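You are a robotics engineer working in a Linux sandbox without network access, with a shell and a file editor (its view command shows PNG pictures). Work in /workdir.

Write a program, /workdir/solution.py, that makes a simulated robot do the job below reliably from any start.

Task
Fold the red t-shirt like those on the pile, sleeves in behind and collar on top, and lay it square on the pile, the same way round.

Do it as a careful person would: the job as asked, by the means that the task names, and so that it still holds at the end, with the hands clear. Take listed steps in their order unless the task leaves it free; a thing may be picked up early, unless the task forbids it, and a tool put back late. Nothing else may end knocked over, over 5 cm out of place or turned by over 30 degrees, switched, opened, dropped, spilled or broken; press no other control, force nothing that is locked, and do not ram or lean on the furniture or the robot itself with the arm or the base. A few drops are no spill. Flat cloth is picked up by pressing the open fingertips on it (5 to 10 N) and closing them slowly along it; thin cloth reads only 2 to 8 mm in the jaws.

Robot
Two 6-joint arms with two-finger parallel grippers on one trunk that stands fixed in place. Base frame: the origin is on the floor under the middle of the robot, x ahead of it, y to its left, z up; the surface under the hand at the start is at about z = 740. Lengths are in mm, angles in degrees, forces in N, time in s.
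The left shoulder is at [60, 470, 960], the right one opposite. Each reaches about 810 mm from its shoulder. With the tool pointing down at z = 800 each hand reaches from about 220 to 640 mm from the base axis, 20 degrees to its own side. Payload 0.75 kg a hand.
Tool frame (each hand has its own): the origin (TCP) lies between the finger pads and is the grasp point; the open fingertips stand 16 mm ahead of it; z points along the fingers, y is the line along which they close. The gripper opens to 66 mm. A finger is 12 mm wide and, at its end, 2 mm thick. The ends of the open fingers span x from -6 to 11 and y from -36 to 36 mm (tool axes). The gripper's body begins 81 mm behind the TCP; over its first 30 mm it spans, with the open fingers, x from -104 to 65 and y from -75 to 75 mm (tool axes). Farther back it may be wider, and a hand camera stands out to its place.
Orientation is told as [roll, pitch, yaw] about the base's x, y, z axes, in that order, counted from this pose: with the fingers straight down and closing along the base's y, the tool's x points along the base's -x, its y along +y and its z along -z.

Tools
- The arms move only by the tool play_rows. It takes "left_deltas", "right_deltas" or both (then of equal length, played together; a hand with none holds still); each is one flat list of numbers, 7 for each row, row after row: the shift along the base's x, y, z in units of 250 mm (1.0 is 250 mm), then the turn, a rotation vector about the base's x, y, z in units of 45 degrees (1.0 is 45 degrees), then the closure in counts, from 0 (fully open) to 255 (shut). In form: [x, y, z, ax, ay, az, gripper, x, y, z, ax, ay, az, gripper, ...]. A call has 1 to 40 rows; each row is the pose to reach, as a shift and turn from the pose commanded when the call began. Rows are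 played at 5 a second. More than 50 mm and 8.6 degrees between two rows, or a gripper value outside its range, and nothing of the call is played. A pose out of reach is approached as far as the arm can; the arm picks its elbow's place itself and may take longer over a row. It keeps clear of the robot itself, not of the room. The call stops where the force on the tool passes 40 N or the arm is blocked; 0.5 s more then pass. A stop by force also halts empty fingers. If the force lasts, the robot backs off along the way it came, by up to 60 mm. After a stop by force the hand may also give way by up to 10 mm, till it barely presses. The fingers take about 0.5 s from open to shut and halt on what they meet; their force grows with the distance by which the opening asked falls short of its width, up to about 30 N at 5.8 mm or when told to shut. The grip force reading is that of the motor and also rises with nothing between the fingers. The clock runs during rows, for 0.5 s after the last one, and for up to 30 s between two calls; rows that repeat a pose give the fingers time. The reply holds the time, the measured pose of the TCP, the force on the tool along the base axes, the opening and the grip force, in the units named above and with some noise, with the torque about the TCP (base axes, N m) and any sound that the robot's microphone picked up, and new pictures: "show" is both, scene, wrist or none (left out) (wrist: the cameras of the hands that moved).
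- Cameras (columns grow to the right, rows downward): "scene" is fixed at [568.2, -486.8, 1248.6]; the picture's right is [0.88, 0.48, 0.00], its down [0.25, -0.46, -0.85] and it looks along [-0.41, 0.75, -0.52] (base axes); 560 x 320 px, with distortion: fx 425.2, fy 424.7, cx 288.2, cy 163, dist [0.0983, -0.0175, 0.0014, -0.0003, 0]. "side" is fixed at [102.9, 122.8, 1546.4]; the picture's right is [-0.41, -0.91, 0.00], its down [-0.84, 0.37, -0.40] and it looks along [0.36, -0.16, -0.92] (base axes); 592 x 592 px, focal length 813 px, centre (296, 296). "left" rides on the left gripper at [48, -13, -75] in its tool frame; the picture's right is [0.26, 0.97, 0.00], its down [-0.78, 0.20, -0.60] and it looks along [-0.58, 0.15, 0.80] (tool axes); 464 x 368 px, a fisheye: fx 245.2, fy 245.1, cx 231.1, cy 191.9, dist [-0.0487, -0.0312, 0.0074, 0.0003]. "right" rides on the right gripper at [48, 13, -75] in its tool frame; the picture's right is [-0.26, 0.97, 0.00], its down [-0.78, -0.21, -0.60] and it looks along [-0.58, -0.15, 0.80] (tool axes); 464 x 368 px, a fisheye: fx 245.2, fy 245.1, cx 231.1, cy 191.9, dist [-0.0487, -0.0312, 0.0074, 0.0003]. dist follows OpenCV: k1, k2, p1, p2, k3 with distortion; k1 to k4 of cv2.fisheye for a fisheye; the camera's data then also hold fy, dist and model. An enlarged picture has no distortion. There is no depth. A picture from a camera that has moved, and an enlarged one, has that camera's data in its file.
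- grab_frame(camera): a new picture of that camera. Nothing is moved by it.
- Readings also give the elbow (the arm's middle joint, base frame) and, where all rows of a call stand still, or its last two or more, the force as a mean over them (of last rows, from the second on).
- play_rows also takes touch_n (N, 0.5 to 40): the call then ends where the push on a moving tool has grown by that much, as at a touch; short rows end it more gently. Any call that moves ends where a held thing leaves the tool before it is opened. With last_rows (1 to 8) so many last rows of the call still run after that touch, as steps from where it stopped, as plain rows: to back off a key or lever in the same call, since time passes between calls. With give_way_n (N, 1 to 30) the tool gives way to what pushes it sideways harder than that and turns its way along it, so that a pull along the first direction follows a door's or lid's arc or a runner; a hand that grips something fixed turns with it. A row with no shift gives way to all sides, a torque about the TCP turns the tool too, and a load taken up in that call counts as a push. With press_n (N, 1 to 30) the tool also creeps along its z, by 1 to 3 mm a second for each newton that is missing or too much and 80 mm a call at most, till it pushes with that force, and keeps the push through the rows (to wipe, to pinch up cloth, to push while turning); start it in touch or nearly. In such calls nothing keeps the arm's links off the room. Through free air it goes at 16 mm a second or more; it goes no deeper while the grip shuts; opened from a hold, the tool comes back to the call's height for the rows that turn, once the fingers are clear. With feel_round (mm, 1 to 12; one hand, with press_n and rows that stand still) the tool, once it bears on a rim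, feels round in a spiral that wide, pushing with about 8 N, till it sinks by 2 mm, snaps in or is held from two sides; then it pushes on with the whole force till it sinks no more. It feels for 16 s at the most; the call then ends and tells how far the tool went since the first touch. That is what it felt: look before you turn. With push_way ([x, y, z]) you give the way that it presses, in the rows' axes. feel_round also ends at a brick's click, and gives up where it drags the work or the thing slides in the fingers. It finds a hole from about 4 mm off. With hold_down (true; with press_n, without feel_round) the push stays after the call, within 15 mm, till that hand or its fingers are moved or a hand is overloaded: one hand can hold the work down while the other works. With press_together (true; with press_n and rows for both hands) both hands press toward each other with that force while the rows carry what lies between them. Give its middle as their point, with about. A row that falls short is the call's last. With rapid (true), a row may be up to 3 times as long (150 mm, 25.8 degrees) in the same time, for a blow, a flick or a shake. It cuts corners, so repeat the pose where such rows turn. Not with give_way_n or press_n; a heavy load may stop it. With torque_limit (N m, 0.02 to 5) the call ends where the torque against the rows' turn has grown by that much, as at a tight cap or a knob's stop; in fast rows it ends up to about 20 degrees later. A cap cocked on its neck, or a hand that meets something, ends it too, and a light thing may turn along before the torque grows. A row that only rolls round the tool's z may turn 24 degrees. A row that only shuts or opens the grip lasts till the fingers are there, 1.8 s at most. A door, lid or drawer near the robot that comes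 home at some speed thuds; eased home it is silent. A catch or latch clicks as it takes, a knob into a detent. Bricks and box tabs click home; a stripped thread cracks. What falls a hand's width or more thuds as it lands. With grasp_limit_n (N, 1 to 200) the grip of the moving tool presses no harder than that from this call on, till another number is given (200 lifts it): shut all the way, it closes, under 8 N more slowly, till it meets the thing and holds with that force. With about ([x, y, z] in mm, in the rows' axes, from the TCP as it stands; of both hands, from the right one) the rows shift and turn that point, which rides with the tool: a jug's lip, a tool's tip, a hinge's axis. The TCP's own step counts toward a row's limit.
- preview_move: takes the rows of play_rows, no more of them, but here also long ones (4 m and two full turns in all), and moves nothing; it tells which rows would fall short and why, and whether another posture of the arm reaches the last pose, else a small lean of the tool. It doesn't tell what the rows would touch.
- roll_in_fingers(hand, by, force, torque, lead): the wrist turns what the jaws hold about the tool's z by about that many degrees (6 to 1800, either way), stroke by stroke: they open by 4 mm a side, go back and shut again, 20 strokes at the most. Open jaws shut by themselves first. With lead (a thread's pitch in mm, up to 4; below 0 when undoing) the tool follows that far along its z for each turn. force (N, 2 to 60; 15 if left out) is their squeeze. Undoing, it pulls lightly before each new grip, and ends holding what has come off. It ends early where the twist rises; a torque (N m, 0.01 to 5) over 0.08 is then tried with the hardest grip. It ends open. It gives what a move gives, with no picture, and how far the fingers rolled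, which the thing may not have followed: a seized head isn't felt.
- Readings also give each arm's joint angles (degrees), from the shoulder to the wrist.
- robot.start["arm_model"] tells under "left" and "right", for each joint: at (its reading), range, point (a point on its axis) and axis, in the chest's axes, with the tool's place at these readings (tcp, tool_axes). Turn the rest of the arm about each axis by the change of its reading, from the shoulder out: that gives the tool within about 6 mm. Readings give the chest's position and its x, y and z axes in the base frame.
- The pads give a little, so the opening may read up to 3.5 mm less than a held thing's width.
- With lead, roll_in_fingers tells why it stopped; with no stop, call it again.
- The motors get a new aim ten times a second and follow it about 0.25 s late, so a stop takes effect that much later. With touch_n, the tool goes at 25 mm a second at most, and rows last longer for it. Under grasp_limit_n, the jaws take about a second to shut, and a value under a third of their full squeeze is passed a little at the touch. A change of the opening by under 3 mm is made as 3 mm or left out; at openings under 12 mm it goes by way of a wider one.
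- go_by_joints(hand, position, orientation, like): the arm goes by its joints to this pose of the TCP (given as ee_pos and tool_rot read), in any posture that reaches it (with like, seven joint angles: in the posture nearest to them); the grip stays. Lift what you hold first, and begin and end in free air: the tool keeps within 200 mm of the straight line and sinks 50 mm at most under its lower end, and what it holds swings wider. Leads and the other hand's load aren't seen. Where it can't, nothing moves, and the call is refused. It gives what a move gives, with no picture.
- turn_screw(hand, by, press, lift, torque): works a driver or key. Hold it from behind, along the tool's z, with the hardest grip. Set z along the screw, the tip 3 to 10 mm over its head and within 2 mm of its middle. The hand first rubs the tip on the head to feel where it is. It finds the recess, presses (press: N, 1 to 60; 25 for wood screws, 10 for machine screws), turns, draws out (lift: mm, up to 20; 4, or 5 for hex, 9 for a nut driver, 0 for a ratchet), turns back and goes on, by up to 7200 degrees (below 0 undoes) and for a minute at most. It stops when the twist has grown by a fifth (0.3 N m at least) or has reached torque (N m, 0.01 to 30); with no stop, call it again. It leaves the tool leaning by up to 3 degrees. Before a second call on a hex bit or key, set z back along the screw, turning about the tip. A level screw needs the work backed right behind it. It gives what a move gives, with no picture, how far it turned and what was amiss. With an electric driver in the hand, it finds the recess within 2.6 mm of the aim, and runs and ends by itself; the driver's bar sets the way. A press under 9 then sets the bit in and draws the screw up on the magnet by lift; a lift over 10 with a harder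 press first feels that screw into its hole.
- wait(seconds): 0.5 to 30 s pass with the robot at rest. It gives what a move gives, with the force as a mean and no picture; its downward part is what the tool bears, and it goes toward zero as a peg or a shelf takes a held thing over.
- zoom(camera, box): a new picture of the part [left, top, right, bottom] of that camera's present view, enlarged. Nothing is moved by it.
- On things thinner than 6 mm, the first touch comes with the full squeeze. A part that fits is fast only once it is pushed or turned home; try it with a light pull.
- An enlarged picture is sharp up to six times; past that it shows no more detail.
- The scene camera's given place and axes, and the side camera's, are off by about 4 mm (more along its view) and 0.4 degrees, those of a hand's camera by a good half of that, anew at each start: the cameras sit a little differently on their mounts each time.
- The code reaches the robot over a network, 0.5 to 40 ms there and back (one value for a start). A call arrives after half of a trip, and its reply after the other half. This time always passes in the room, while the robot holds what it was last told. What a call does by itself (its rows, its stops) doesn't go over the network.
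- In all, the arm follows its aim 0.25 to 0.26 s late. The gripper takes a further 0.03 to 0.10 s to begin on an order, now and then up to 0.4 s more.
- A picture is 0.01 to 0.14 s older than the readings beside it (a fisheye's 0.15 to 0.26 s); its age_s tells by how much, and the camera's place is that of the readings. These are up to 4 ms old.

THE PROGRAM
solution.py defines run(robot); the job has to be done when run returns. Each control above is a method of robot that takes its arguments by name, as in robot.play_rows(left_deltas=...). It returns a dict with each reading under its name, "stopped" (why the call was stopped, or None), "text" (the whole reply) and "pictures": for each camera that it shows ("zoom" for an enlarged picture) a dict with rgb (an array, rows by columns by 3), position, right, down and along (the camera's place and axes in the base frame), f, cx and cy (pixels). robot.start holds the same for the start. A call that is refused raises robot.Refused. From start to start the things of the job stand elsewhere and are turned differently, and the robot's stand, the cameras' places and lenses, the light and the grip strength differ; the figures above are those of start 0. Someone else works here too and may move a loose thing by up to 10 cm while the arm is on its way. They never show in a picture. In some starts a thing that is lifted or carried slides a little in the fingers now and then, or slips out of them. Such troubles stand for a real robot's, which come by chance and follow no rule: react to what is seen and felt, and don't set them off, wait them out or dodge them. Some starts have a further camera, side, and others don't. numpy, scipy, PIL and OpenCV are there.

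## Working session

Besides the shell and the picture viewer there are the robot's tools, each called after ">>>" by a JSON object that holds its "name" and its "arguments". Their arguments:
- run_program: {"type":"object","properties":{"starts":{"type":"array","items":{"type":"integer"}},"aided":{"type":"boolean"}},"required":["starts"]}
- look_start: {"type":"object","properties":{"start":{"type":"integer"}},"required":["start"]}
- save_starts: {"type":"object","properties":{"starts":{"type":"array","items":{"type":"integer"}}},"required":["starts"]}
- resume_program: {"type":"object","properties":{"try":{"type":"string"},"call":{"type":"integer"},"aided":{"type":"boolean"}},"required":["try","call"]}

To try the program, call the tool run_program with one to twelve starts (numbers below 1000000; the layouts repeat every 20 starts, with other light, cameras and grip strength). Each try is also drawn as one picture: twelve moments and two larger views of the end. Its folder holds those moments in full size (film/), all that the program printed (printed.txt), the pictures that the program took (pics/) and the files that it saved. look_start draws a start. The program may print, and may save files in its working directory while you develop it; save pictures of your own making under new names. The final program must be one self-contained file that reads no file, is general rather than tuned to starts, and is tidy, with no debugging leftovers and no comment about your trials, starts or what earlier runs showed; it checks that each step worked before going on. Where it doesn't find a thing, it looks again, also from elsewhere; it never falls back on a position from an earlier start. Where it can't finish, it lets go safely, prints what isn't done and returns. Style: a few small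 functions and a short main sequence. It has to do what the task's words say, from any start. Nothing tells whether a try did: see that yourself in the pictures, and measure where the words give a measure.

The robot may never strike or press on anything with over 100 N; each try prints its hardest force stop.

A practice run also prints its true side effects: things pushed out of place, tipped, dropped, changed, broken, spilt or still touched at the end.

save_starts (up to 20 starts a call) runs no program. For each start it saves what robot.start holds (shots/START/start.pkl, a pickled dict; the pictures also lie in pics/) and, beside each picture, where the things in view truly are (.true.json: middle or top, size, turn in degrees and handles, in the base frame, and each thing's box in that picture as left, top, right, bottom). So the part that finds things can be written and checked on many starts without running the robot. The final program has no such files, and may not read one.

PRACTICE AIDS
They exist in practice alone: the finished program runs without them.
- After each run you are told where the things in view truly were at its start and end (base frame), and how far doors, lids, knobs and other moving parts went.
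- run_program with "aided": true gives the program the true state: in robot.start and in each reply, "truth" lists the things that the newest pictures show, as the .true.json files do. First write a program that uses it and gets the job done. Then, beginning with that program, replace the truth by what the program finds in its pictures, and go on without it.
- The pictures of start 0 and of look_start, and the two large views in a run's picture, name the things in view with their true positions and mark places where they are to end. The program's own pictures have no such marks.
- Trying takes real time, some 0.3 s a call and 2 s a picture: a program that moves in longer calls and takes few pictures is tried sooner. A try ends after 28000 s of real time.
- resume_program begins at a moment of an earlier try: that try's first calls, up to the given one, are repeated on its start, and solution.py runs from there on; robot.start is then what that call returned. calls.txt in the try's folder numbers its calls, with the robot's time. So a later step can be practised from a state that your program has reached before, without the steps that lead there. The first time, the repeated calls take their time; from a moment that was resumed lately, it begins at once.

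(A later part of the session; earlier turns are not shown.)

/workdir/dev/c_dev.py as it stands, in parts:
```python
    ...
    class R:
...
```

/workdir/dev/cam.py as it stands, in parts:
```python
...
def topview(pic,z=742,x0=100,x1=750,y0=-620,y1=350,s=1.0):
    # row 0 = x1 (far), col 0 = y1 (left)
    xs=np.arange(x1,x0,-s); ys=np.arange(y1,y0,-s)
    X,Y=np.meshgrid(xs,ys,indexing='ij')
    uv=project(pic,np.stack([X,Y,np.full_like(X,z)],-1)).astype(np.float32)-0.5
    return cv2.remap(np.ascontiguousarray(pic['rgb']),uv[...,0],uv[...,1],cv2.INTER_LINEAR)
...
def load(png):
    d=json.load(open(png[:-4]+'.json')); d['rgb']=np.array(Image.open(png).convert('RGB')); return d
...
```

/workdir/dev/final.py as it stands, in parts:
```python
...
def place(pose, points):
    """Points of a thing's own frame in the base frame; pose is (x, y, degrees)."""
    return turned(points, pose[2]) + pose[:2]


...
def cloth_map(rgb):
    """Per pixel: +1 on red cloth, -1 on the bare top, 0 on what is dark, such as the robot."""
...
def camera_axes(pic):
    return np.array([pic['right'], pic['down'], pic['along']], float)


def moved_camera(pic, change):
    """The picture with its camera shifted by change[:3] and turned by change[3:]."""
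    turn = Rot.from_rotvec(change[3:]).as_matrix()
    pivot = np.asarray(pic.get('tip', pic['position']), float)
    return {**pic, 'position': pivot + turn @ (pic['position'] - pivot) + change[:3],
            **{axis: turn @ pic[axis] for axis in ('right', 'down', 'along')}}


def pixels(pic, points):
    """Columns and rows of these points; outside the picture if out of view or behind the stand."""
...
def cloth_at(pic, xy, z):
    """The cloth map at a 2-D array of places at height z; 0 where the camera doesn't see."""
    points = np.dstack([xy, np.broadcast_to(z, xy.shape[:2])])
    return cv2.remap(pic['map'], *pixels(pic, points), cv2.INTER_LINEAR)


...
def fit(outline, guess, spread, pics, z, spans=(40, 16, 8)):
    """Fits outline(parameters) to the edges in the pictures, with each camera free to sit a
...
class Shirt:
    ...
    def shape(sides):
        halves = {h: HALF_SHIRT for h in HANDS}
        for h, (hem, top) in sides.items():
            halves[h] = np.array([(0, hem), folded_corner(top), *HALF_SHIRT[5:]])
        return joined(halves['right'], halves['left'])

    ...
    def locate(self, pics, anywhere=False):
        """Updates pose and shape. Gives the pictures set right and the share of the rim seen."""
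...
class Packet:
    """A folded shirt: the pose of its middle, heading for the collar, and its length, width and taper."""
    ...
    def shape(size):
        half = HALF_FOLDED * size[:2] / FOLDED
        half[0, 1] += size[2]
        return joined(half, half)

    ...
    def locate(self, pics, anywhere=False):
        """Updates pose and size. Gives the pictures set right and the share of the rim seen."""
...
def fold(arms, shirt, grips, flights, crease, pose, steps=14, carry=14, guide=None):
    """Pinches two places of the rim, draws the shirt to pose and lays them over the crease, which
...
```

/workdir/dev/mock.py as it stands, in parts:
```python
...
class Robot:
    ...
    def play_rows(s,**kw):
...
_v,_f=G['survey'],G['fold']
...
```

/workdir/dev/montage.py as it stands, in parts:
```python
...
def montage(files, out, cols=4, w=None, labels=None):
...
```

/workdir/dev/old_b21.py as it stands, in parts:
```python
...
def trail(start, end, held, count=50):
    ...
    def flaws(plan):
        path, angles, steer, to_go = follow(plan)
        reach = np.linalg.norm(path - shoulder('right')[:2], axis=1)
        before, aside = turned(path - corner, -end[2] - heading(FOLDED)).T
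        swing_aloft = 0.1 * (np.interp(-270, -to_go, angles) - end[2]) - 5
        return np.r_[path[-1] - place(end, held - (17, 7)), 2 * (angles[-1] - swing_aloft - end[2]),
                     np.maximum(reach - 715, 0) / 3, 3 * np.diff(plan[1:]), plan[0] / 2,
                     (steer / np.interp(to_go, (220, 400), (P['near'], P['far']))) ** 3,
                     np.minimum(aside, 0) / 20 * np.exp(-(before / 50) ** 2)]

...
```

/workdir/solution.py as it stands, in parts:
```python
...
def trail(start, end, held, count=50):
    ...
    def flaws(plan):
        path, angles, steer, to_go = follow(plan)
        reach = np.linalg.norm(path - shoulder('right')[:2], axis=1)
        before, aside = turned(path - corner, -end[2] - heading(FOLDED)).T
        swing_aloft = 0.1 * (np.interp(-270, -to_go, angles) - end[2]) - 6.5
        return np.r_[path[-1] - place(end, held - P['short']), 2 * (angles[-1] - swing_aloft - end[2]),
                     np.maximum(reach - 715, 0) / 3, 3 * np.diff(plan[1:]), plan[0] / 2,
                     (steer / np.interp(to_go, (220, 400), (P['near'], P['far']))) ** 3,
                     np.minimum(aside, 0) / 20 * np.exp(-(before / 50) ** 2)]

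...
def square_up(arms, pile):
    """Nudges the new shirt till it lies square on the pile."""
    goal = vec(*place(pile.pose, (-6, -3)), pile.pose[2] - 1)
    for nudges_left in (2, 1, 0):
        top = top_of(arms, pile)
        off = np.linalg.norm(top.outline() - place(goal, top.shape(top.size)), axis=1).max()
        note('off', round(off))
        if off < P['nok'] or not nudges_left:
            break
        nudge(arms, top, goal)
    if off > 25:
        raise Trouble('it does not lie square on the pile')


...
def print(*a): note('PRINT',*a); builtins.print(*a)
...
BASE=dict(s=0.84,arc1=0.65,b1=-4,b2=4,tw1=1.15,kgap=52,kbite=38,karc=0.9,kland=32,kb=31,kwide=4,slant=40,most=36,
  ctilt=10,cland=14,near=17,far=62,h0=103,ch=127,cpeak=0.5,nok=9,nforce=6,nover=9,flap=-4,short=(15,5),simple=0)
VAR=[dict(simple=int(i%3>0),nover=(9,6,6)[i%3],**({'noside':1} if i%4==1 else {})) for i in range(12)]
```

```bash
        slide(arms, shirt, vec(228, -100 * s, 0), {other: (vec(325, -170 * s), 0), hand: (vec(70, -75 * s), 0)})
    armpit_end, shoulder_end = HALF_SHIRT[2:4] * (1, s)
    cuff = shoulder_end - armpit_end
    grips = {hand: Grip(armpit_end + 0.84 * cuff, turned(unit(cuff), -90 * s), heading(cuff)),
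             other: Grip(vec(26, s * HALF_SHIRT[0, 1]), vec(0, -s), 0)}
    flights = {hand: Flight(arc=0.65, landing=19 + 5 * len(shirt.sides), beyond=-4, twist=1.15),
               other: Flight(arc=0.8, landing=16, beyond=4, lean=(0, -25 * s))}
    fold(arms, shirt, grips, flights, (vec(0, s * SIDE_CREASE), vec(0, -s)), vec(199, 0, 0))
    return survey(arms, Shirt(shirt.pose, {**shirt.sides, hand: vec(SIDE_CREASE, SIDE_CREASE)}))


def fold_collar(arms, shirt):
    """Lays the shoulders onto the hem, along the strip's own middle line."""
    if max(arms.stretch(h, place(shirt.pose, shirt.corner(h))) for h in HANDS) > 36:
        slide(arms, shirt, vec(188, -12, 0), {'left': (vec(70, 0), 0), 'right': (vec(330, 0), 0)})
    hem_offset, top_offset = (shirt.sides['left'] - shirt.sides['right']) / 2
    axis = unit(vec(420, top_offset - hem_offset))
    pose = vec(*place(shirt.pose, axis * (245 - shirt.pose[0])), shirt.pose[2])
    grips, flights = {}, {}
    for h, s in SIDE.items():
        slant = 40 * s - shirt.pose[2]
        grips[h] = Grip(shirt.corner(h), turned((-1, 0), slant), 90 * s + slant,
                        gap=52, bite=38, stay=0.4, thickness=2.2)
        flights[h] = Flight(arc=0.9, landing=32, beyond=31, roundness=2, twist=0.6, lean=(0, 15 * s), wide=4)
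    crease = vec(0, hem_offset) + CROSS_CREASE * axis, -axis
    fold(arms, shirt, grips, flights, crease, pose, steps=22, carry=18, guide=onto_hem)
    return survey(arms, Packet(vec(*place(pose, (100, hem_offset)), pose[2] + 180), 12))


def turn_round(arms, packet):
    """Turns the packet across, pressing on opposite corners, so that a crease corner faces the right arm."""
    pose = vec(470, -30, 87)
    halfway = (packet.pose[2] + pose[2]) / 2
    corner = min(SQUARE * (FOLDED / 2 - (42, 32)) - (6, 0), key=lambda c: abs(wrapped(heading(c) + halfway - 85)))
    yaw = wrapped(heading(corner) + packet.pose[2] - 90)
    return slide(arms, packet, pose, {'left': (corner, yaw), 'right': (-corner - (12, 0), yaw)}, level=-1, taut=3)


def stack(arms, packet):
    """Takes the packet by a corner of its crease and tows it up onto the pile. Gives the pile."""
    pile = find_pile(arms)
    grip = Grip(packet.shape(packet.size)[0], unit(vec(1, 1)), -45, gap=58, bite=44, tilt=10, stay=0.3, thickness=4)
    pinch(arms, packet, {'right': grip})
    way = [to(tip, grip.yaw + angle, (0, 0)) for tip, angle in zip(*trail(packet.pose, pile.pose, grip.held()))]
    try:
        arms.move({'right': way}, holding=['right'])
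    except Trouble:
        angle = arms.aim['right'][3] - grip.yaw
        packet.pose = vec(*(arms.tip('right')[:2] - turned(grip.held(), angle)), angle)
        raise
    let_go(arms, {'right': -32 * turned(grip.inward, pile.pose[2])})
    return pile


def square_up(arms, pile):
    """Nudges the new shirt till it lies square on the pile, whose top the tow has drawn back a little."""
    goal = vec(*place(pile.pose, (-7, -2)), pile.pose[2])
    for nudges_left in (3, 2, 1, 0):
        top = top_of(arms, pile)
        off = norm(top.outline() - place(goal, top.shape(top.size))).max()
        if off < 10 or not nudges_left:
            break
        nudge(arms, top, goal)
    if off > TOLERANCE:
        raise Trouble('it does not lie square on the pile')


def stand_clear(arms):
    """Lets go where the hands are and raises them."""
    arms.move({h: [to(gap=max(arms.aim[h][6], 24), rows=2), to((KEEP, KEEP, max(arms.aim[h][2], 920)), rows=4)]
               for h in HANDS})


def insist(step, arms, thing, *details):
    """Does a step. After a mishap it lets go and, if the thing still has its former shape, begins anew."""
    for _ in range(2):
        try:
            return step(arms, thing, *details)
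        except Trouble as trouble:
            print(f'{step.__name__}: {trouble}; trying again.')
            stand_clear(arms)
            survey(arms, thing, anywhere=True)
    return step(arms, thing, *details)


def run(robot):
    arms, undone = Arms(robot), 'The shirt is not folded and not on the pile'
    try:
        shirt = survey(arms, Shirt(vec(0, 0, 0), {}), anywhere=True)
        shirt = insist(fold_side, arms, shirt, 'right')
        shirt = insist(fold_side, arms, shirt, 'left')
        packet = insist(fold_collar, arms, shirt)
        undone = 'The shirt is folded but not stacked as it should be'
        packet = insist(turn_round, arms, packet)
        pile = insist(stack, arms, packet)
        square_up(arms, pile)
        if max(abs(packet.size[:2] - FOLDED)) > TOLERANCE:
            raise Trouble('its size is not that of the others')
        print('The shirt is folded and lies on the pile.')
    except (Trouble, robot.Refused) as trouble:
        print(f'{undone}: {trouble}.')
        with suppress(Trouble, robot.Refused):
            stand_clear(arms)
EOF
awk 'length>120' final.py; wc -l final.py; cat mock.py
```

```text
856 final.py
import sys,os,pickle,numpy as np,cv2
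from scipy.spatial.transform import Rotation as Rot
from cam import start
st=int(sys.argv[1]); os.makedirs('/tmp/mock',exist_ok=True); os.chdir('/tmp/mock'); open('log.txt','w').close()
G={}; exec(compile(open('/workdir/solution.py').read(),'solution.py','exec'),G)
D=G['FINGERS_DOWN']
class Arm:
    def __init__(s,m):
        s.m=m; s.q0=np.radians(m['at']); s.q=s.q0.copy(); s.ax=np.array(m['axis']); s.pt=np.array(m['point'])+[0,0,960]
        s.p0=np.array(m['tcp'])+[0,0,960]; s.R0=Rot.from_matrix(np.array(m['tool_axes']).T); s.rng=np.array(m['range']); s.ext=np.array([[999.,-999]]*7)
    def fk(s,q):
        R=np.eye(3); t=np.zeros(3); A=[];Pt=[]
        for i in range(7):
            A.append(R@s.ax[i]); Pt.append(R@s.pt[i]+t)
            r=Rot.from_rotvec(s.ax[i]*(q[i]-s.q0[i])).as_matrix(); t=t+R@(s.pt[i]-r@s.pt[i]); R=R@r
        p=R@s.p0+t; A=np.array(A); return p,Rot.from_matrix(R)*s.R0,np.vstack([np.cross(A,p-np.array(Pt)).T,A.T*200])
    def ik(s,p,R):
        for _ in range(30):
            a,b,J=s.fk(s.q); e=np.r_[p-a,(R*b.inv()).as_rotvec()*200]
            if np.linalg.norm(e)<.3: break
            s.q=s.q+np.clip(np.linalg.solve(J.T@J+30*np.eye(7),J.T@e),-.3,.3)
        d=np.degrees(s.q); s.ext[:,0]=np.minimum(s.ext[:,0],d); s.ext[:,1]=np.maximum(s.ext[:,1],d)
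        bad=[i for i in range(7) if i!=2 and not s.rng[i,0]+1.5<d[i]<s.rng[i,1]-1.5]
        return (bad,d.round(),round(np.linalg.norm(e))) if bad or np.linalg.norm(e)>2 else None
class Robot:
    class Refused(Exception): pass
    def __init__(s):
        s.start=start(st); s.t=0; s.n=0
        import json,glob
        tr=[t for f in glob.glob(f'/workdir/shots/{st}/pics/*.true.json') for t in (lambda d: d if isinstance(d,list) else d.get('things',d))(json.load(open(f)))]
        s.start['truth']=tr; s.r={k:v for k,v in s.start.items() if k!='pictures'}
        s.arm={h:Arm(s.start['arm_model'][h]) for h in ('left','right')}
        s.cam={}
        for h in s.arm:
            p=s.start['pictures'][h]; R=Rot.from_euler('xyz',s.r[h+'_tool_rot'],degrees=True).as_matrix()
            s.cam[h]=(R.T@(np.array(p['position'])-s.r[h+'_ee_pos']),{k:R.T@p[k] for k in('right','down','along')})
    def play_rows(s,**kw):
        for h in s.arm:
            if h+'_deltas' not in kw: continue
            rows=np.array(kw[h+'_deltas']).reshape(-1,7); assert len(rows)<=40
            d=np.diff(np.vstack([np.zeros(7),rows]),axis=0); assert np.linalg.norm(d[:,:3],axis=1).max()*250<50,'long'
            p0=np.array(s.r[h+'_ee_pos']); R0=Rot.from_euler('xyz',s.r[h+'_tool_rot'],degrees=True); told=False; Rp=R0
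            for row in rows:
                p=p0+row[:3]*250; R=Rot.from_rotvec(np.radians(row[3:6]*45))*R0; assert np.degrees((R*Rp.inv()).magnitude())<8.6; Rp=R
                b=s.arm[h].ik(p,R*D)
                if b and not told:
                    f=sys._getframe(1)
                    while f.f_code.co_name in('move','must','play'): f=f.f_back
                    print('LIMIT',f.f_code.co_name,f.f_lineno,h,p.round(),b); told=True
            s.r[h+'_ee_pos']=list(p); s.r[h+'_tool_rot']=list(R.as_euler('xyz',degrees=True)); s.r[h+'_wrist_force']=[0,0,7]; s.r[h+'_finger_gap']=max(5.5,66*(1-rows[-1,6]/255))
        os.environ.get('ROWS') and print(sys._getframe(3).f_code.co_name,len(rows),end='; '); s.t+=len(rows)*.2+.5; s.n+=1; s.r['time_s']=s.t; s.r['text']=''; s.r['stopped']=None; return dict(s.r)
    def grab_frame(s,camera):
        p=dict(s.start['pictures'][camera]); s.n+=1
        if camera in s.cam:
            R=Rot.from_euler('xyz',s.r[camera+'_tool_rot'],degrees=True).as_matrix(); o,A=s.cam[camera]
            p['position']=list(R@o+s.r[camera+'_ee_pos']); p.update({k:list(R@v) for k,v in A.items()})
        im=np.full_like(p['rgb'],(200,180,140))
        for poly,z in WORLD():
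            X=np.dstack(np.meshgrid(np.arange(poly[:,0].min(),poly[:,0].max(),.5),np.arange(poly[:,1].min(),poly[:,1].max(),.5)))
            m=np.zeros(X.shape[:2],np.uint8); cv2.fillPoly(m,[np.int32((poly-X[0,0])*2)],1); Q=X[m>0]
            u,v=G['pixels'](p,np.c_[Q,np.full(len(Q),z)]); u=np.int32(u+.5); v=np.int32(v+.5); ok=(u>=0)&(v>=0)&(u<im.shape[1])&(v<im.shape[0])
            k=np.zeros(im.shape[:2],np.uint8); k[v[ok],u[ok]]=1; im[cv2.morphologyEx(k,cv2.MORPH_CLOSE,np.ones((3,3)))>0]=(190,70,65)
        p['rgb']=im; return {**s.r,'pictures':{camera:p}}
true=G['Shirt'](np.array([190.,0,0]),{}); rb=Robot()
pl=max((t for t in rb.start['truth'] if t['name'].startswith('folded')),key=lambda t:t['centre'][2],default=dict(centre=[456,-419,792],yaw=-113)); PILE=np.array([*pl['centre'][:2],pl['yaw']+90])
W={'t':true}
def WORLD(): return [(W['t'].outline(),W['t'].z),(G['place'](PILE,np.array([(-115,-95),(115,-95),(115,95),(-115,95.)])),802)]
_v,_f=G['survey'],G['fold']
def survey(arms,thing,anywhere=False):
    if sys._getframe(1).f_code.co_name=='slide': W['t'].pose=thing.pose.copy()
    return _v(arms,thing,anywhere)
def fold(arms,shirt,grips,flights,crease,pose,*z):
    r=_f(arms,shirt,grips,flights,crease,pose,*z); true.pose=pose.copy(); a,b=crease
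    if abs(b[1])>.5: true.sides['left' if a[1]>0 else 'right']=np.array([abs(a[1]),abs(a[1])])
    else: W['t']=G['Packet'](np.r_[G['place'](pose,(108,0)),pose[2]+180],753)
    return r
G['survey'],G['fold']=survey,fold
G['run'](rb); print(st,'time',round(rb.t),'calls',rb.n,'pile',PILE)
if len(sys.argv)>2:
    for h in rb.arm: print(h,rb.arm[h].ext.round().T)
```

```bash
cd /workdir/dev; python3 - <<'EOF'
s=open('mock.py').read()
s=s.replace("def fold(arms,shirt,grips,flights,crease,pose,*z):\n    r=_f(arms,shirt,grips,flights,crease,pose,*z)","def fold(arms,shirt,grips,flights,crease,pose,*z,**k):\n    r=_f(arms,shirt,grips,flights,crease,pose,*z,**k)")
s=s.replace("pose[2]+180],753)","pose[2]+180],12 if 'PILE_HEIGHT' in G else 753)")
s=s.replace("    def play_rows(s,**kw):\n","    def play_rows(s,**kw):\n        CALLS.append(kw)\n").replace("class Robot:","CALLS=[]\nclass Robot:")
s+="pickle.dump(CALLS,open(os.environ.get('OUT','calls.pkl'),'wb'))\n"
s=s.replace("open('/workdir/solution.py')","open(os.environ.get('SRC','/workdir/solution.py'))")
open('mock.py','w').write(s)
b=open('../solution.py').read().replace("- end[2]) - 6.5","- end[2]) - 5").replace("short=(15,5)","short=(16,5)").replace("(-6, -3)), pile.pose[2] - 1)","(-7, -2)), pile.pose[2])").replace("for nudges_left in (2, 1, 0)","for nudges_left in (3, 2, 1, 0)").replace('nok=9','nok=10')
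b=b[:b.index('VAR=[')]+"VAR=[dict(nover=7)]*12\n"
open('/tmp/ref.py','w').write(b)
EOF
for st in 1 9; do (SRC=/tmp/ref.py OUT=/tmp/a$st.pkl python3 mock.py $st &  SRC=/workdir/dev/final.py OUT=/tmp/b$st.pkl python3 mock.py $st; wait); done
python3 - <<'EOF'
import pickle,numpy as np
for st in (1,9):
    a,b=[pickle.load(open(f'/tmp/{x}{st}.pkl','rb')) for x in 'ab']; print(len(a),len(b))
    print([ (round(max(np.abs(np.array(x[k])-y[k]).reshape(-1,7)[:,:6].max()*250 for k in x),1) if x.keys()==y.keys() and all(len(x[k])==len(y[k]) for k in x) else 'X') for x,y in zip(a,b)].__repr__().replace('np.float64',''))
EOF
```

```text
The shirt is folded and lies on the pile.
1 time 119 calls 90 pile [ 376. -444.    5.]
The shirt is folded and lies on the pile.
1 time 122 calls 92 pile [ 376. -444.    5.]
The shirt is folded and lies on the pile.
9 time 119 calls 90 pile [ 342. -442.   16.]
The shirt is folded and lies on the pile.
9 time 122 calls 92 pile [ 342. -442.   16.]
49 48
[(0.0), (0.0), (0.0), (0.0), (0.0), (0.0), (0.0), (0.0), (0.0), (0.0), (0.0), (0.0), (1.0), (1.2), (3.2), (1.6), (0.0), (0.0), (0.0), (2.6), (2.7), (1.7), (1.2), (4.2), (1.5), (0.0), (0.0), (0.0), (5.8), (2.4), (0.7), (0.7), (3.2), (2.8), (2.8), (1.2), (1.2), (0.4), (1.2), (0.4), (0.0), (0.0), (0.0), (1.9), (0.7), (0.2), (1.4), (1.7)]
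49 48
[(0.0), (0.0), (0.0), (0.0), (0.0), (0.0), (0.0), (0.0), (0.0), (0.0), (0.0), (0.0), (0.6), (0.2), (1.6), (0.8), (0.0), (0.0), (0.0), (2.3), (1.3), (1.1), (1.1), (4.0), (0.6), (0.0), (0.0), (0.0), (3.1), (1.3), (1.0), (1.1), (2.2), (2.1), (2.1), (0.6), (1.2), (0.4), (1.4), (0.3), (0.0), (0.0), (0.0), (1.0), (0.1), (0.2), (0.1), (0.4)]
```

```bash
cd /workdir; cp dev/final.py solution.py; python3 -m pyflakes solution.py 2>&1 | head
```

```text
python3.13: No module named pyflakes
```

>>> {"name": "run_program", "arguments": {"starts": [212,213,214,215,216,217,218,219,220,221,222,223]}}

```text
start 212: the program ran to its end; ended at 165 s after 116 calls; force stops 0; side effects: none; picture: runs/024_start212/film.png
truly, at the start (base frame, mm): red t-shirt middle [421.0, 0.0, 742.0], its own corners (two of the hem, then the upper outer ends) [[190.0, -167.0, 742.0], [190.0, 166.0, 742.0], [536.0, 252.0, 743.0], [536.0, -252.0, 743.0]], the middle of its top edge [624.0, 0.0, 742.0], 100% lying open
truly, at the end (base frame, mm): red t-shirt middle [436.0, -411.0, 815.0], its own corners (two of the hem, then the upper outer ends) [[529.0, -414.0, 813.0], [505.0, -472.0, 815.0], [470.0, -399.0, 808.0], [457.0, -443.0, 813.0]], the middle of its top edge [537.0, -463.0, 804.0], 28% lying open; folded red t-shirt middle [452.0, -421.0, 792.0], turned -114.0 degrees; folded red t-shirt middle [461.0, -415.0, 771.0], turned -112.0 degrees; folded red t-shirt middle [453.0, -417.0, 750.0], turned -115.0 degrees
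The shirt is folded and lies on the pile.

start 213: the program ran to its end; ended at 146 s after 97 calls; force stops 0; side effects: none; picture: runs/024_start213/film.png
truly, at the start (base frame, mm): red t-shirt middle [421.0, 0.0, 742.0], its own corners (two of the hem, then the upper outer ends) [[190.0, -167.0, 742.0], [190.0, 166.0, 742.0], [536.0, 252.0, 743.0], [536.0, -252.0, 743.0]], the middle of its top edge [624.0, 0.0, 742.0], 100% lying open; folded red t-shirt middle [386.0, -447.0, 792.0], turned -65.0 degrees; folded red t-shirt middle [389.0, -445.0, 771.0], turned -64.0 degrees; folded red t-shirt middle [387.0, -453.0, 750.0], turned -66.0 degrees
truly, at the end (base frame, mm): red t-shirt middle [369.0, -450.0, 815.0], its own corners (two of the hem, then the upper outer ends) [[445.0, -384.0, 814.0], [457.0, -423.0, 814.0], [388.0, -432.0, 807.0], [406.0, -470.0, 824.0]], the middle of its top edge [466.0, -406.0, 813.0], 28% lying open; folded red t-shirt middle [386.0, -448.0, 792.0], turned -65.0 degrees; folded red t-shirt middle [389.0, -445.0, 771.0], turned -64.0 degrees; folded red t-shirt middle [387.0, -453.0, 750.0], turned -66.0 degrees
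The shirt is folded and lies on the pile.

start 214: the program ran to its end; ended at 147 s after 94 calls; force stops 0; side effects: none; picture: runs/024_start214/film.png
truly, at the start (base frame, mm): red t-shirt middle [421.0, 0.0, 742.0], its own corners (two of the hem, then the upper outer ends) [[189.0, -167.0, 742.0], [190.0, 166.0, 742.0], [536.0, 252.0, 743.0], [536.0, -253.0, 743.0]], the middle of its top edge [624.0, 0.0, 742.0], 100% lying open; folded red t-shirt middle [442.0, -400.0, 792.0], turned -114.0 degrees; folded red t-shirt middle [447.0, -396.0, 771.0], turned -113.0 degrees; folded red t-shirt middle [439.0, -397.0, 750.0], turned -115.0 degrees
truly, at the end (base frame, mm): red t-shirt middle [420.0, -400.0, 815.0], its own corners (two of the hem, then the upper outer ends) [[512.0, -412.0, 813.0], [486.0, -460.0, 813.0], [471.0, -381.0, 816.0], [420.0, -447.0, 820.0]], the middle of its top edge [522.0, -444.0, 804.0], 27% lying open; folded red t-shirt middle [438.0, -401.0, 792.0], turned -114.0 degrees; folded red t-shirt middle [447.0, -396.0, 771.0], turned -113.0 degrees; folded red t-shirt middle [439.0, -397.0, 750.0], turned -115.0 degrees
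The shirt is folded and lies on the pile.

start 215: the program ran to its end; ended at 162 s after 104 calls; force stops 0; side effects: none; picture: runs/024_start215/film.png
truly, at the start (base frame, mm): red t-shirt middle [421.0, 0.0, 742.0], its own corners (two of the hem, then the upper outer ends) [[189.0, -167.0, 742.0], [190.0, 166.0, 742.0], [536.0, 252.0, 743.0], [536.0, -253.0, 743.0]], the middle of its top edge [624.0, 0.0, 742.0], 100% lying open; folded red t-shirt middle [449.0, -423.0, 792.0], turned -95.0 degrees; folded red t-shirt middle [455.0, -422.0, 771.0], turned -94.0 degrees; folded red t-shirt middle [449.0, -430.0, 750.0], turned -97.0 degrees
truly, at the end (base frame, mm): red t-shirt middle [430.0, -425.0, 814.0], its own corners (two of the hem, then the upper outer ends) [[523.0, -405.0, 817.0], [522.0, -455.0, 813.0], [469.0, -410.0, 807.0], [439.0, -438.0, 816.0]], the middle of its top edge [534.0, -440.0, 808.0], 28% lying open; folded red t-shirt middle [438.0, -433.0, 792.0], turned -96.0 degrees; folded red t-shirt middle [455.0, -422.0, 771.0], turned -94.0 degrees; folded red t-shirt middle [449.0, -430.0, 750.0], turned -97.0 degrees
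The shirt is folded and lies on the pile.

start 216: the program ran to its end; ended at 150 s after 102 calls; force stops 0; side effects: none; picture: runs/024_start216/film.png
truly, at the start (base frame, mm): red t-shirt middle [421.0, 0.0, 742.0], its own corners (two of the hem, then the upper outer ends) [[189.0, -167.0, 742.0], [190.0, 166.0, 742.0], [536.0, 252.0, 743.0], [536.0, -253.0, 743.0]], the middle of its top edge [624.0, 0.0, 742.0], 100% lying open; folded red t-shirt middle [443.0, -385.0, 792.0], turned -100.0 degrees; folded red t-shirt middle [448.0, -388.0, 771.0], turned -99.0 degrees; folded red t-shirt middle [441.0, -393.0, 750.0], turned -102.0 degrees
truly, at the end (base frame, mm): red t-shirt middle [419.0, -378.0, 815.0], its own corners (two of the hem, then the upper outer ends) [[515.0, -358.0, 812.0], [505.0, -425.0, 812.0], [447.0, -368.0, 808.0], [409.0, -353.0, 808.0]], the middle of its top edge [523.0, -405.0, 805.0], 29% lying open; folded red t-shirt middle [438.0, -390.0, 792.0], turned -101.0 degrees; folded red t-shirt middle [448.0, -389.0, 771.0], turned -99.0 degrees; folded red t-shirt middle [441.0, -393.0, 750.0], turned -102.0 degrees
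The shirt is folded and lies on the pile.

start 217: the program ran to its end; ended at 164 s after 119 calls; force stops 0; side effects: none; picture: runs/024_start217/film.png
truly, at the start (base frame, mm): red t-shirt middle [421.0, 0.0, 742.0], its own corners (two of the hem, then the upper outer ends) [[189.0, -167.0, 742.0], [190.0, 166.0, 742.0], [536.0, 252.0, 743.0], [536.0, -253.0, 743.0]], the middle of its top edge [624.0, 0.0, 742.0], 100% lying open; folded red t-shirt middle [462.0, -462.0, 792.0], turned -107.0 degrees; folded red t-shirt middle [467.0, -461.0, 771.0], turned -106.0 degrees; folded red t-shirt middle [460.0, -464.0, 750.0], turned -109.0 degrees
truly, at the end (base frame, mm): red t-shirt middle [443.0, -458.0, 815.0], its own corners (two of the hem, then the upper outer ends) [[518.0, -469.0, 818.0], [509.0, -485.0, 811.0], [495.0, -433.0, 811.0], [466.0, -512.0, 823.0]], the middle of its top edge [551.0, -494.0, 804.0], 28% lying open; folded red t-shirt middle [450.0, -467.0, 792.0], turned -109.0 degrees; folded red t-shirt middle [467.0, -462.0, 771.0], turned -106.0 degrees; folded red t-shirt middle [460.0, -464.0, 750.0], turned -109.0 degrees
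The shirt is folded and lies on the pile.

start 218: the program ran to its end; ended at 142 s after 98 calls; force stops 0; side effects: none; picture: runs/024_start218/film.png
truly, at the start (base frame, mm): red t-shirt middle [421.0, 0.0, 742.0], its own corners (two of the hem, then the upper outer ends) [[190.0, -167.0, 742.0], [190.0, 166.0, 742.0], [536.0, 252.0, 743.0], [536.0, -252.0, 743.0]], the middle of its top edge [624.0, 0.0, 742.0], 100% lying open; folded red t-shirt middle [307.0, -377.0, 792.0], turned -89.0 degrees; folded red t-shirt middle [315.0, -371.0, 771.0], turned -88.0 degrees; folded red t-shirt middle [307.0, -379.0, 750.0], turned -91.0 degrees
truly, at the end (base frame, mm): red t-shirt middle [287.0, -374.0, 815.0], its own corners (two of the hem, then the upper outer ends) [[390.0, -332.0, 812.0], [379.0, -378.0, 815.0], [305.0, -328.0, 813.0], [300.0, -443.0, 819.0]], the middle of its top edge [397.0, -377.0, 806.0], 27% lying open; folded red t-shirt middle [306.0, -378.0, 792.0], turned -89.0 degrees; folded red t-shirt middle [315.0, -371.0, 771.0], turned -88.0 degrees; folded red t-shirt middle [307.0, -379.0, 750.0], turned -91.0 degrees
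The shirt is folded and lies on the pile.

start 219: the program ran to its end; ended at 135 s after 95 calls; force stops 0; side effects: none; picture: runs/024_start219/film.png
truly, at the start (base frame, mm): red t-shirt middle [421.0, 0.0, 742.0], its own corners (two of the hem, then the upper outer ends) [[189.0, -167.0, 742.0], [190.0, 166.0, 742.0], [536.0, 252.0, 743.0], [536.0, -253.0, 743.0]], the middle of its top edge [624.0, 0.0, 742.0], 100% lying open; folded red t-shirt middle [374.0, -435.0, 792.0], turned -108.0 degrees; folded red t-shirt middle [379.0, -434.0, 771.0], turned -107.0 degrees; folded red t-shirt middle [372.0, -437.0, 750.0], turned -110.0 degrees
truly, at the end (base frame, mm): red t-shirt middle [358.0, -433.0, 815.0], its own corners (two of the hem, then the upper outer ends) [[449.0, -423.0, 819.0], [443.0, -476.0, 816.0], [397.0, -433.0, 817.0], [370.0, -429.0, 811.0]], the middle of its top edge [456.0, -475.0, 813.0], 28% lying open; folded red t-shirt middle [368.0, -438.0, 792.0], turned -110.0 degrees; folded red t-shirt middle [379.0, -434.0, 771.0], turned -107.0 degrees; folded red t-shirt middle [372.0, -437.0, 750.0], turned -110.0 degrees
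The shirt is folded and lies on the pile.

start 220: the program ran to its end; ended at 147 s after 105 calls; force stops 0; side effects: none; picture: runs/024_start220/film.png
truly, at the start (base frame, mm): red t-shirt middle [421.0, 0.0, 742.0], its own corners (two of the hem, then the upper outer ends) [[190.0, -167.0, 742.0], [190.0, 166.0, 742.0], [536.0, 252.0, 743.0], [536.0, -252.0, 743.0]], the middle of its top edge [624.0, 0.0, 742.0], 100% lying open; folded red t-shirt middle [411.0, -410.0, 792.0], turned -90.0 degrees; folded red t-shirt middle [419.0, -403.0, 771.0], turned -88.0 degrees; folded red t-shirt middle [411.0, -412.0, 750.0], turned -91.0 degrees
truly, at the end (base frame, mm): red t-shirt middle [394.0, -415.0, 814.0], its own corners (two of the hem, then the upper outer ends) [[487.0, -394.0, 818.0], [481.0, -418.0, 816.0], [428.0, -380.0, 812.0], [416.0, -477.0, 816.0]], the middle of its top edge [503.0, -403.0, 809.0], 27% lying open; folded red t-shirt middle [404.0, -413.0, 792.0], turned -91.0 degrees; folded red t-shirt middle [419.0, -404.0, 771.0], turned -89.0 degrees; folded red t-shirt middle [411.0, -412.0, 750.0], turned -91.0 degrees
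The shirt is folded and lies on the pile.

start 221: the program ran to its end; ended at 155 s after 103 calls; force stops 0; side effects: none; picture: runs/024_start221/film.png
truly, at the start (base frame, mm): red t-shirt middle [421.0, 0.0, 742.0], its own corners (two of the hem, then the upper outer ends) [[189.0, -167.0, 742.0], [190.0, 166.0, 742.0], [536.0, 252.0, 743.0], [536.0, -253.0, 743.0]], the middle of its top edge [624.0, 0.0, 742.0], 100% lying open; folded red t-shirt middle [376.0, -444.0, 792.0], turned -85.0 degrees; folded red t-shirt middle [383.0, -434.0, 771.0], turned -84.0 degrees; folded red t-shirt middle [378.0, -443.0, 750.0], turned -86.0 degrees
truly, at the end (base frame, mm): red t-shirt middle [358.0, -441.0, 814.0], its own corners (two of the hem, then the upper outer ends) [[450.0, -394.0, 812.0], [442.0, -454.0, 811.0], [403.0, -421.0, 807.0], [362.0, -410.0, 816.0]], the middle of its top edge [468.0, -440.0, 804.0], 29% lying open; folded red t-shirt middle [371.0, -450.0, 792.0], turned -85.0 degrees; folded red t-shirt middle [383.0, -434.0, 771.0], turned -84.0 degrees; folded red t-shirt middle [378.0, -443.0, 750.0], turned -86.0 degrees
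The shirt is folded and lies on the pile.

start 222: the program ran to its end; ended at 149 s after 103 calls; force stops 0; side effects: none; picture: runs/024_start222/film.png
truly, at the start (base frame, mm): red t-shirt middle [421.0, 0.0, 742.0], its own corners (two of the hem, then the upper outer ends) [[189.0, -167.0, 742.0], [190.0, 166.0, 742.0], [536.0, 252.0, 743.0], [536.0, -253.0, 743.0]], the middle of its top edge [624.0, 0.0, 742.0], 100% lying open; folded red t-shirt middle [305.0, -353.0, 792.0], turned -89.0 degrees; folded red t-shirt middle [312.0, -346.0, 771.0], turned -88.0 degrees; folded red t-shirt middle [305.0, -354.0, 750.0], turned -90.0 degrees
truly, at the end (base frame, mm): red t-shirt middle [285.0, -352.0, 815.0], its own corners (two of the hem, then the upper outer ends) [[373.0, -330.0, 814.0], [367.0, -367.0, 817.0], [333.0, -342.0, 813.0], [318.0, -403.0, 818.0]], the middle of its top edge [398.0, -356.0, 804.0], 25% lying open; folded red t-shirt middle [301.0, -355.0, 792.0], turned -89.0 degrees; folded red t-shirt middle [312.0, -346.0, 771.0], turned -88.0 degrees; folded red t-shirt middle [305.0, -354.0, 750.0], turned -90.0 degrees
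The shirt is folded and lies on the pile.

start 223: the program ran to its end; ended at 133 s after 92 calls; force stops 0; side effects: none; picture: runs/024_start223/film.png
truly, at the start (base frame, mm): red t-shirt middle [421.0, 0.0, 742.0], its own corners (two of the hem, then the upper outer ends) [[189.0, -167.0, 742.0], [190.0, 166.0, 742.0], [536.0, 252.0, 743.0], [536.0, -253.0, 743.0]], the middle of its top edge [624.0, 0.0, 742.0], 100% lying open; folded red t-shirt middle [430.0, -405.0, 792.0], turned -87.0 degrees; folded red t-shirt middle [437.0, -397.0, 771.0], turned -85.0 degrees; folded red t-shirt middle [432.0, -405.0, 750.0], turned -88.0 degrees
truly, at the end (base frame, mm): red t-shirt middle [415.0, -406.0, 813.0], its own corners (two of the hem, then the upper outer ends) [[498.0, -378.0, 815.0], [495.0, -429.0, 812.0], [459.0, -360.0, 813.0], [464.0, -453.0, 816.0]], the middle of its top edge [530.0, -403.0, 804.0], 28% lying open; folded red t-shirt middle [422.0, -412.0, 792.0], turned -88.0 degrees; folded red t-shirt middle [437.0, -397.0, 771.0], turned -86.0 degrees; folded red t-shirt middle [432.0, -405.0, 750.0], turned -88.0 degrees
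The shirt is folded and lies on the pile.
```

```bash
cd /workdir/dev; cat cam.py | head -40; cat ../runs/024_start212/printed.txt; ls ../runs/024_start212 ../runs/024_start212/pics | tail -32; tail -30 ../runs/024_start212/calls.txt | cut -c1-150; cat $(ls ../runs/024_start212/pics/*right.json | tail -1)
```

```text
import numpy as np, cv2, pickle, json
from PIL import Image
def project(pic, P):
    P=np.asarray(P,float)
    R=np.array([pic['right'],pic['down'],pic['along']],float)
    c=(P-np.asarray(pic['position'],float))@R.T
    z=c[...,2]; model=pic.get('model'); fx=pic['f']; fy=pic.get('fy',fx)
    if model=='fisheye':
        r=np.hypot(c[...,0],c[...,1])+1e-9
        th=np.arctan2(r,z); k=pic['dist']; t2=th*th
        d=th*(1+t2*(k[0]+t2*(k[1]+t2*(k[2]+t2*k[3]))))
        x=c[...,0]/r*d; y=c[...,1]/r*d; ok=th<1.2
    else:
        zz=np.maximum(z,1e-3); x=c[...,0]/zz; y=c[...,1]/zz; r2=x*x+y*y; ok=(z>1)&(r2<1.5)
        if model=='radial':
            k1,k2,p1,p2,k3=pic['dist']; g=1+r2*(k1+r2*(k2+r2*k3))
            x,y=x*g+2*p1*x*y+p2*(r2+2*x*x), y*g+p1*(r2+2*y*y)+2*p2*x*y
    u=fx*x+pic['cx']; v=fy*y+pic['cy']
    return np.stack([np.where(ok,u,-1e4),np.where(ok,v,-1e4)],-1)
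def topview(pic,z=742,x0=100,x1=750,y0=-620,y1=350,s=1.0):
    # row 0 = x1 (far), col 0 = y1 (left)
    xs=np.arange(x1,x0,-s); ys=np.arange(y1,y0,-s)
    X,Y=np.meshgrid(xs,ys,indexing='ij')
    uv=project(pic,np.stack([X,Y,np.full_like(X,z)],-1)).astype(np.float32)-0.5
    return cv2.remap(np.ascontiguousarray(pic['rgb']),uv[...,0],uv[...,1],cv2.INTER_LINEAR)
def grid(im,x0=100,x1=750,y0=-620,y1=350,s=1.0,step=100):
    im=im.copy()
    for x in range(int(np.ceil(x0/step))*step,int(x1),step):
        r=int((x1-x)/s); cv2.line(im,(0,r),(im.shape[1],r),(0,255,255),1); cv2.putText(im,str(x),(2,r-2),0,0.4,(0,255,255))
    for y in range(int(np.ceil(y0/step))*step,int(y1),step):
        c=int((y1-y)/s); cv2.line(im,(c,0),(c,im.shape[0]),(0,255,255),1); cv2.putText(im,str(y),(c+2,12),0,0.4,(0,255,255))
    return im
def load(png):
    d=json.load(open(png[:-4]+'.json')); d['rgb']=np.array(Image.open(png).convert('RGB')); return d
def start(i): return pickle.load(open(f'/workdir/shots/{i}/start.pkl','rb'))
The shirt is folded and lies on the pile.
086_scene.json
086_scene.png
087_side.json
087_side.png
089_left.json
089_left.png
090_right.json
090_right.png
091_scene.json
091_scene.png
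092_side.json
092_side.png
094_right.json
094_right.png
096_right.json
096_right.png
099_right.json
099_right.png
101_right.json
101_right.png
113_right.json
113_right.png
115_right.json
115_right.png
123_right.json
123_right.png
125_right.json
125_right.png
134_right.json
134_right.png
137_right.json
137_right.png
87 118.7 s play_rows
88 120.0 s play_rows
89 122.2 s play_rows
90 123.1 s play_rows
91 131.8 s play_rows
92 134.5 s play_rows
93 136.6 s play_rows
94 139.3 s play_rows
95 139.3 s grab_frame
96 141.1 s play_rows
97 141.1 s grab_frame
98 143.6 s play_rows
99 144.5 s play_rows
100 145.8 s play_rows
101 147.1 s play_rows
102 148.6 s play_rows
103 150.3 s play_rows
104 150.3 s grab_frame
105 152.1 s play_rows
106 152.1 s grab_frame
107 154.5 s play_rows
108 155.4 s play_rows
109 156.7 s play_rows
110 158.1 s play_rows
111 159.4 s play_rows
112 160.9 s play_rows
113 162.8 s play_rows
114 162.8 s grab_frame
115 164.6 s play_rows
116 164.6 s grab_frame
{"position": [421.9, -390.2, 1033.4], "right": [0.6877, 0.7258, 0.0196], "down": [0.5993, -0.5826, 0.5489], "along": [0.4099, -0.3657, -0.8356], "f": 245.2, "cx": 231.1, "cy": 191.9, "fy": 245.1, "dist": [-0.0487, -0.0312, 0.0074, 0.0003], "model": "fisheye", "age_s": 0.192}
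```

```bash
cd /workdir/dev; cat > ev.py <<'EOF'
# unaided end views, camera set right on the earlier pile pictures with the true pile pose
import sys,glob,cv2,numpy as np
from cam import load,project; from montage import montage
import final as F
PILE={0:(411,-410,0),1:(376,-444,5),2:(305,-353,1),3:(430,-405,3),4:(390,-422,-27),5:(390,-401,-8),6:(348,-373,-6),7:(404,-438,-18),8:(355,-356,-8),9:(342,-442,16),10:(383,-409,-30),11:(404,-440,27),12:(456,-419,-23),13:(386,-448,25),14:(442,-400,-24),15:(449,-423,-5),16:(443,-385,-10),17:(462,-462,-17),18:(307,-377,1),19:(374,-435,-18)}
def prep(f):
    p=load(f); p['position']=np.array(p['position']); A=F.camera_axes(p)
    Rt=np.array([[-0.26,0.97,0],[-0.78,-0.21,-0.60],[-0.58,-0.15,0.80]]); R=A.T@Rt
    p.update(hand='right',tip=p['position']+R@(np.array([0,0,16.])-(48,13,-75)),map=F.cloth_map(p['rgb'])); return p
run=sys.argv[1]; ims=[];L=[]; np.set_printoptions(precision=0,suppress=True,sign=' ')
for st in sys.argv[2:] or sorted((d.split('start')[-1] for d in glob.glob(f'/workdir/runs/{run}_start*')),key=int):
    d=f'/workdir/runs/{run}_start{st}/pics/'; T=np.array(PILE[int(st)%20],float)
    last=sorted(glob.glob(d+'*_scene.png'))[-1][len(d):len(d)+3]; fs=[f for f in sorted(glob.glob(d+'*_right.png')) if f[len(d):len(d)+3]>last]
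    P=[prep(f) for f in fs[:3]]; Q=[prep(f) for f in fs[-2:]]
    k=F.Packet(T.copy(),48); k.locate(P)
    v,V,seen=F.fit(lambda v:F.place(v,k.shape(v[3:])),np.r_[k.pose,229,189,0],np.r_[25,25,5,15,15,8],P,789,(24,12,8))
    err=v[:3]-T   # what the fit is off by; carried over to the end views
    def fix(q,p,w):
        C=F.Rot.from_matrix(F.camera_axes(w).T@F.camera_axes(p)); m=F.moved_camera(p,np.r_[0,0,0,C.as_rotvec()])
        return F.moved_camera(q,np.r_[w['position']-m['position'],C.as_rotvec()])
    Q=[fix(Q[0],P[0],V[0]),fix(Q[1],P[2],V[2])]; E=v[:3]
    g=np.dstack(np.meshgrid(np.arange(150,-150,-1.),np.arange(-170,170,1.)))[...,::-1]*(-1,1); X=F.place(E,g)
    ext=[]
    for q in Q:
        m=F.cloth_at(q,X,812)>0; n,lab,stats,_=cv2.connectedComponentsWithStats(np.uint8(m)); m=cv2.morphologyEx(np.uint8(lab==1+np.argmax(stats[1:,4])),cv2.MORPH_OPEN,np.ones((3,3)))>0
        p=g[m]; ext.append([-114.5-p[:,0].min(),p[:,0].max()-114.5,-94.5-p[:,1].min(),p[:,1].max()-94.5])
    print(st,'nudges',(len(fs)-6)//2,'fit err',err,'rear/front/right/left over',np.array(ext[0]),np.array(ext[1]))
    a,b=[cv2.remap(q['rgb'],*F.pixels(q,np.dstack([X,np.full(X.shape[:2],812.)])),cv2.INTER_LINEAR) for q in Q]
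    im=np.where(b.max(2,keepdims=True)>80,b,a) if '-b' in sys.argv else np.where(a.max(2,keepdims=True)>80,a,b); im=np.ascontiguousarray(im)
    px=lambda p: np.int32(np.c_[150-p[:,1],170-p[:,0]])
    cv2.polylines(im,[px(k.shape(np.r_[229,189,0]))],True,(0,200,0)); cv2.polylines(im,[px(F.SQUARE*(139.5,119.5))],True,(0,0,0))
    ims.append(im); L.append(st)
montage(ims,'/workdir/dev/m1.png',6,300,L)
EOF
python3 ev.py 024
```

```text
212 nudges 2 fit err [-0. -0. -5.] rear/front/right/left over [ 12. -14.   0.  14.] [ 10. -14.  10.   8.]
213 nudges 0 fit err [-3. -0. -1.] rear/front/right/left over [ 6. -6.  4. 14.] [  6. -10.   6.  12.]
214 nudges 0 fit err [ 1.  2. -7.] rear/front/right/left over [ 22. -16.  12.  -0.] [ 16. -16.  14. -12.]
215 nudges 1 fit err [-9. -3.  6.] rear/front/right/left over [  8. -10.  26.  -2.] [  2. -14.  18.   6.]
216 nudges 1 fit err [-2. -0. -3.] rear/front/right/left over [ 14. -12.   8.  14.] [  8. -18.  10.  10.]
217 nudges 1 fit err [-3. -5.  6.] rear/front/right/left over [ 24. -10.  12.  -4.] [12. -6.  8.  2.]
218 nudges 0 fit err [-5. -2.  4.] rear/front/right/left over [16. -6. -2.  6.] [ 14. -14.   0.   4.]
219 nudges 0 fit err [-1.  2.  2.] rear/front/right/left over [ 16. -10.  16.   8.] [  6. -14.  16.  12.]
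220 nudges 1 fit err [-1.  1.  4.] rear/front/right/left over [ 10.  -6.  10. -10.] [  6. -10.   6.  -8.]
221 nudges 1 fit err [-2. -8. -2.] rear/front/right/left over [  6. -10.  14.  20.] [  4. -12.  16.  18.]
222 nudges 1 fit err [ -5. -12.   3.] rear/front/right/left over [12. -2. -0. -4.] [ 10. -10.  -2.  -4.]
223 nudges 0 fit err [-5.  2.  1.] rear/front/right/left over [14. -2. 12. -2.] [ 10.   0.  12.   0.]
```

View /workdir/dev/m1.png

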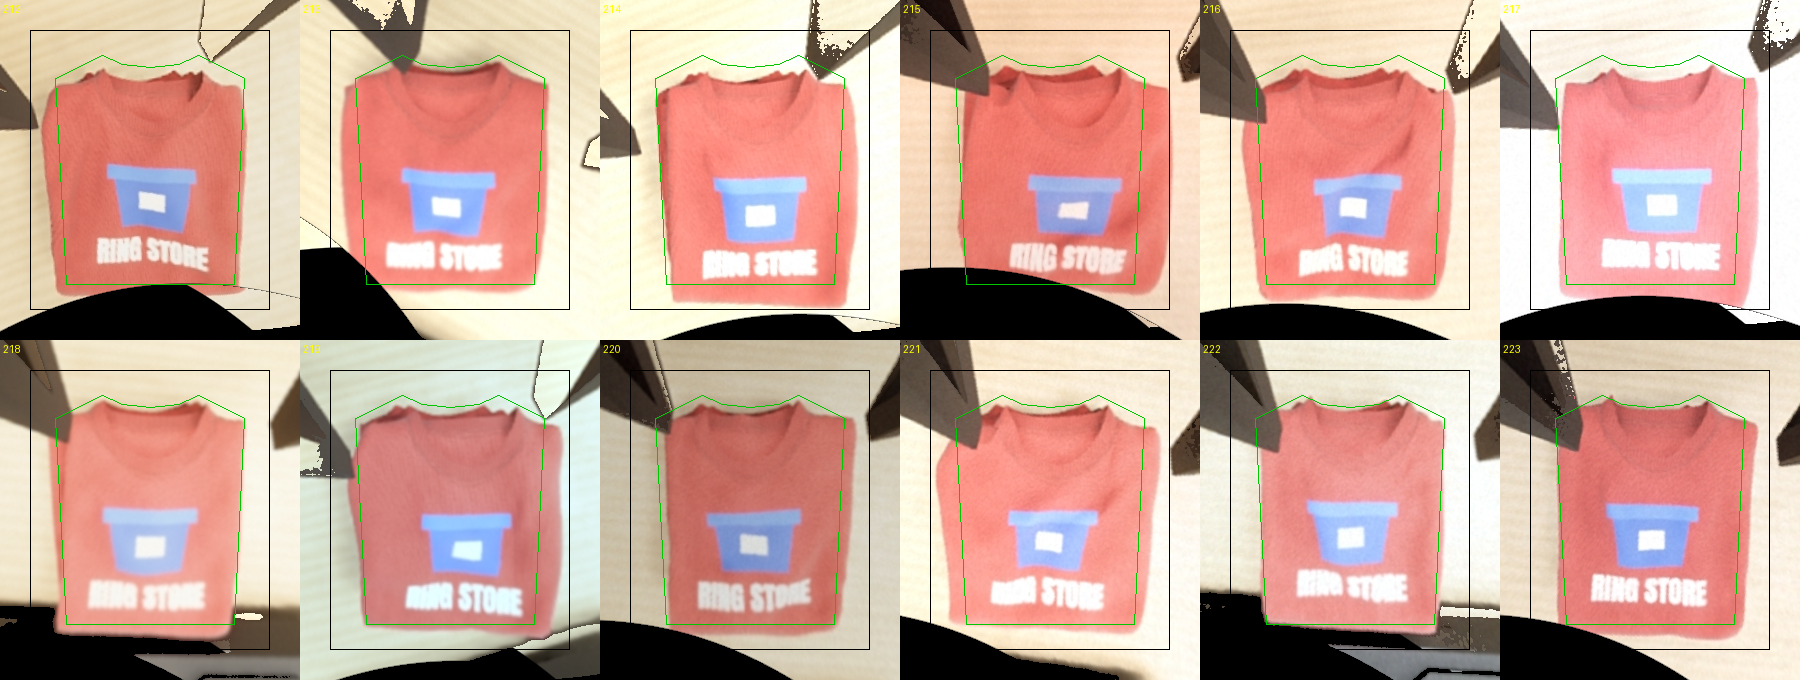

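```bash
cd /workdir/dev; cat > wd.py <<'EOF'
# width profiles from the side camera: strip, after collar fold, after turn
import sys,glob,cv2,numpy as np
from cam import load,topview; from montage import montage
import final as F
ims=[];L=[]; np.set_printoptions(precision=0,suppress=True,sign=' ')
def blob(p,z):
    g=np.dstack(np.meshgrid(np.arange(260,-260,-1.),np.arange(700,170,-1.)))[...,::-1]; p['position']=np.array(p['position']); p['map']=F.cloth_map(p['rgb'])
    m=F.cloth_at(p,g,z)>0; n,lab,stats,_=cv2.connectedComponentsWithStats(np.uint8(m)); m=lab==1+np.argmax(stats[1:,4])
    return np.float32(g[m])
for a in sys.argv[1:]:
    d=f'/workdir/runs/{a}/pics/'; fs=sorted(glob.glob(d+'*_side.png')); out=[]
    if not fs: continue
    P=[load(f) for f in fs[1:]]; B=[blob(p,750) for p in P]; R=[cv2.minAreaRect(b) for b in B]
    k=[i for i,r in enumerate(R) if max(r[1])<300]
    if not k: continue
    for i in (k[0]-1,k[0],k[-1]):
        c=R[i][0]; ims.append(topview(P[i],z=750,x0=c[0]-(230 if i<k[0] else 150),x1=c[0]+(230 if i<k[0] else 150),y0=c[1]-(230 if i<k[0] else 150),y1=c[1]+(230 if i<k[0] else 150),s=1.3)); L.append(f'{a[-3:]} {sorted(np.int32(R[i][1]).tolist())}'); out.append(sorted(np.int32(R[i][1]).tolist()))
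    print(a,out)
montage(ims,'/workdir/dev/m1.png',6,300,L)
EOF
python3 wd.py $(cd ../runs; ls -d 024_*)
```

```text
024_start212 [[168, 363], [193, 229], [185, 229]]
024_start213 [[172, 443], [193, 225], [197, 224]]
024_start214 [[173, 449], [181, 231], [186, 228]]
024_start215 [[176, 441], [196, 224], [197, 222]]
024_start216 [[173, 437], [194, 226], [198, 226]]
024_start217 [[166, 426], [186, 234], [191, 238]]
024_start218 [[172, 433], [173, 225], [180, 185]]
024_start219 [[178, 437], [196, 224], [208, 220]]
024_start220 [[163, 446], [174, 221], [175, 224]]
024_start221 [[170, 422], [188, 230], [200, 227]]
024_start222 [[171, 437], [178, 205], [178, 208]]
024_start223 [[165, 438], [187, 232], [187, 232]]
```

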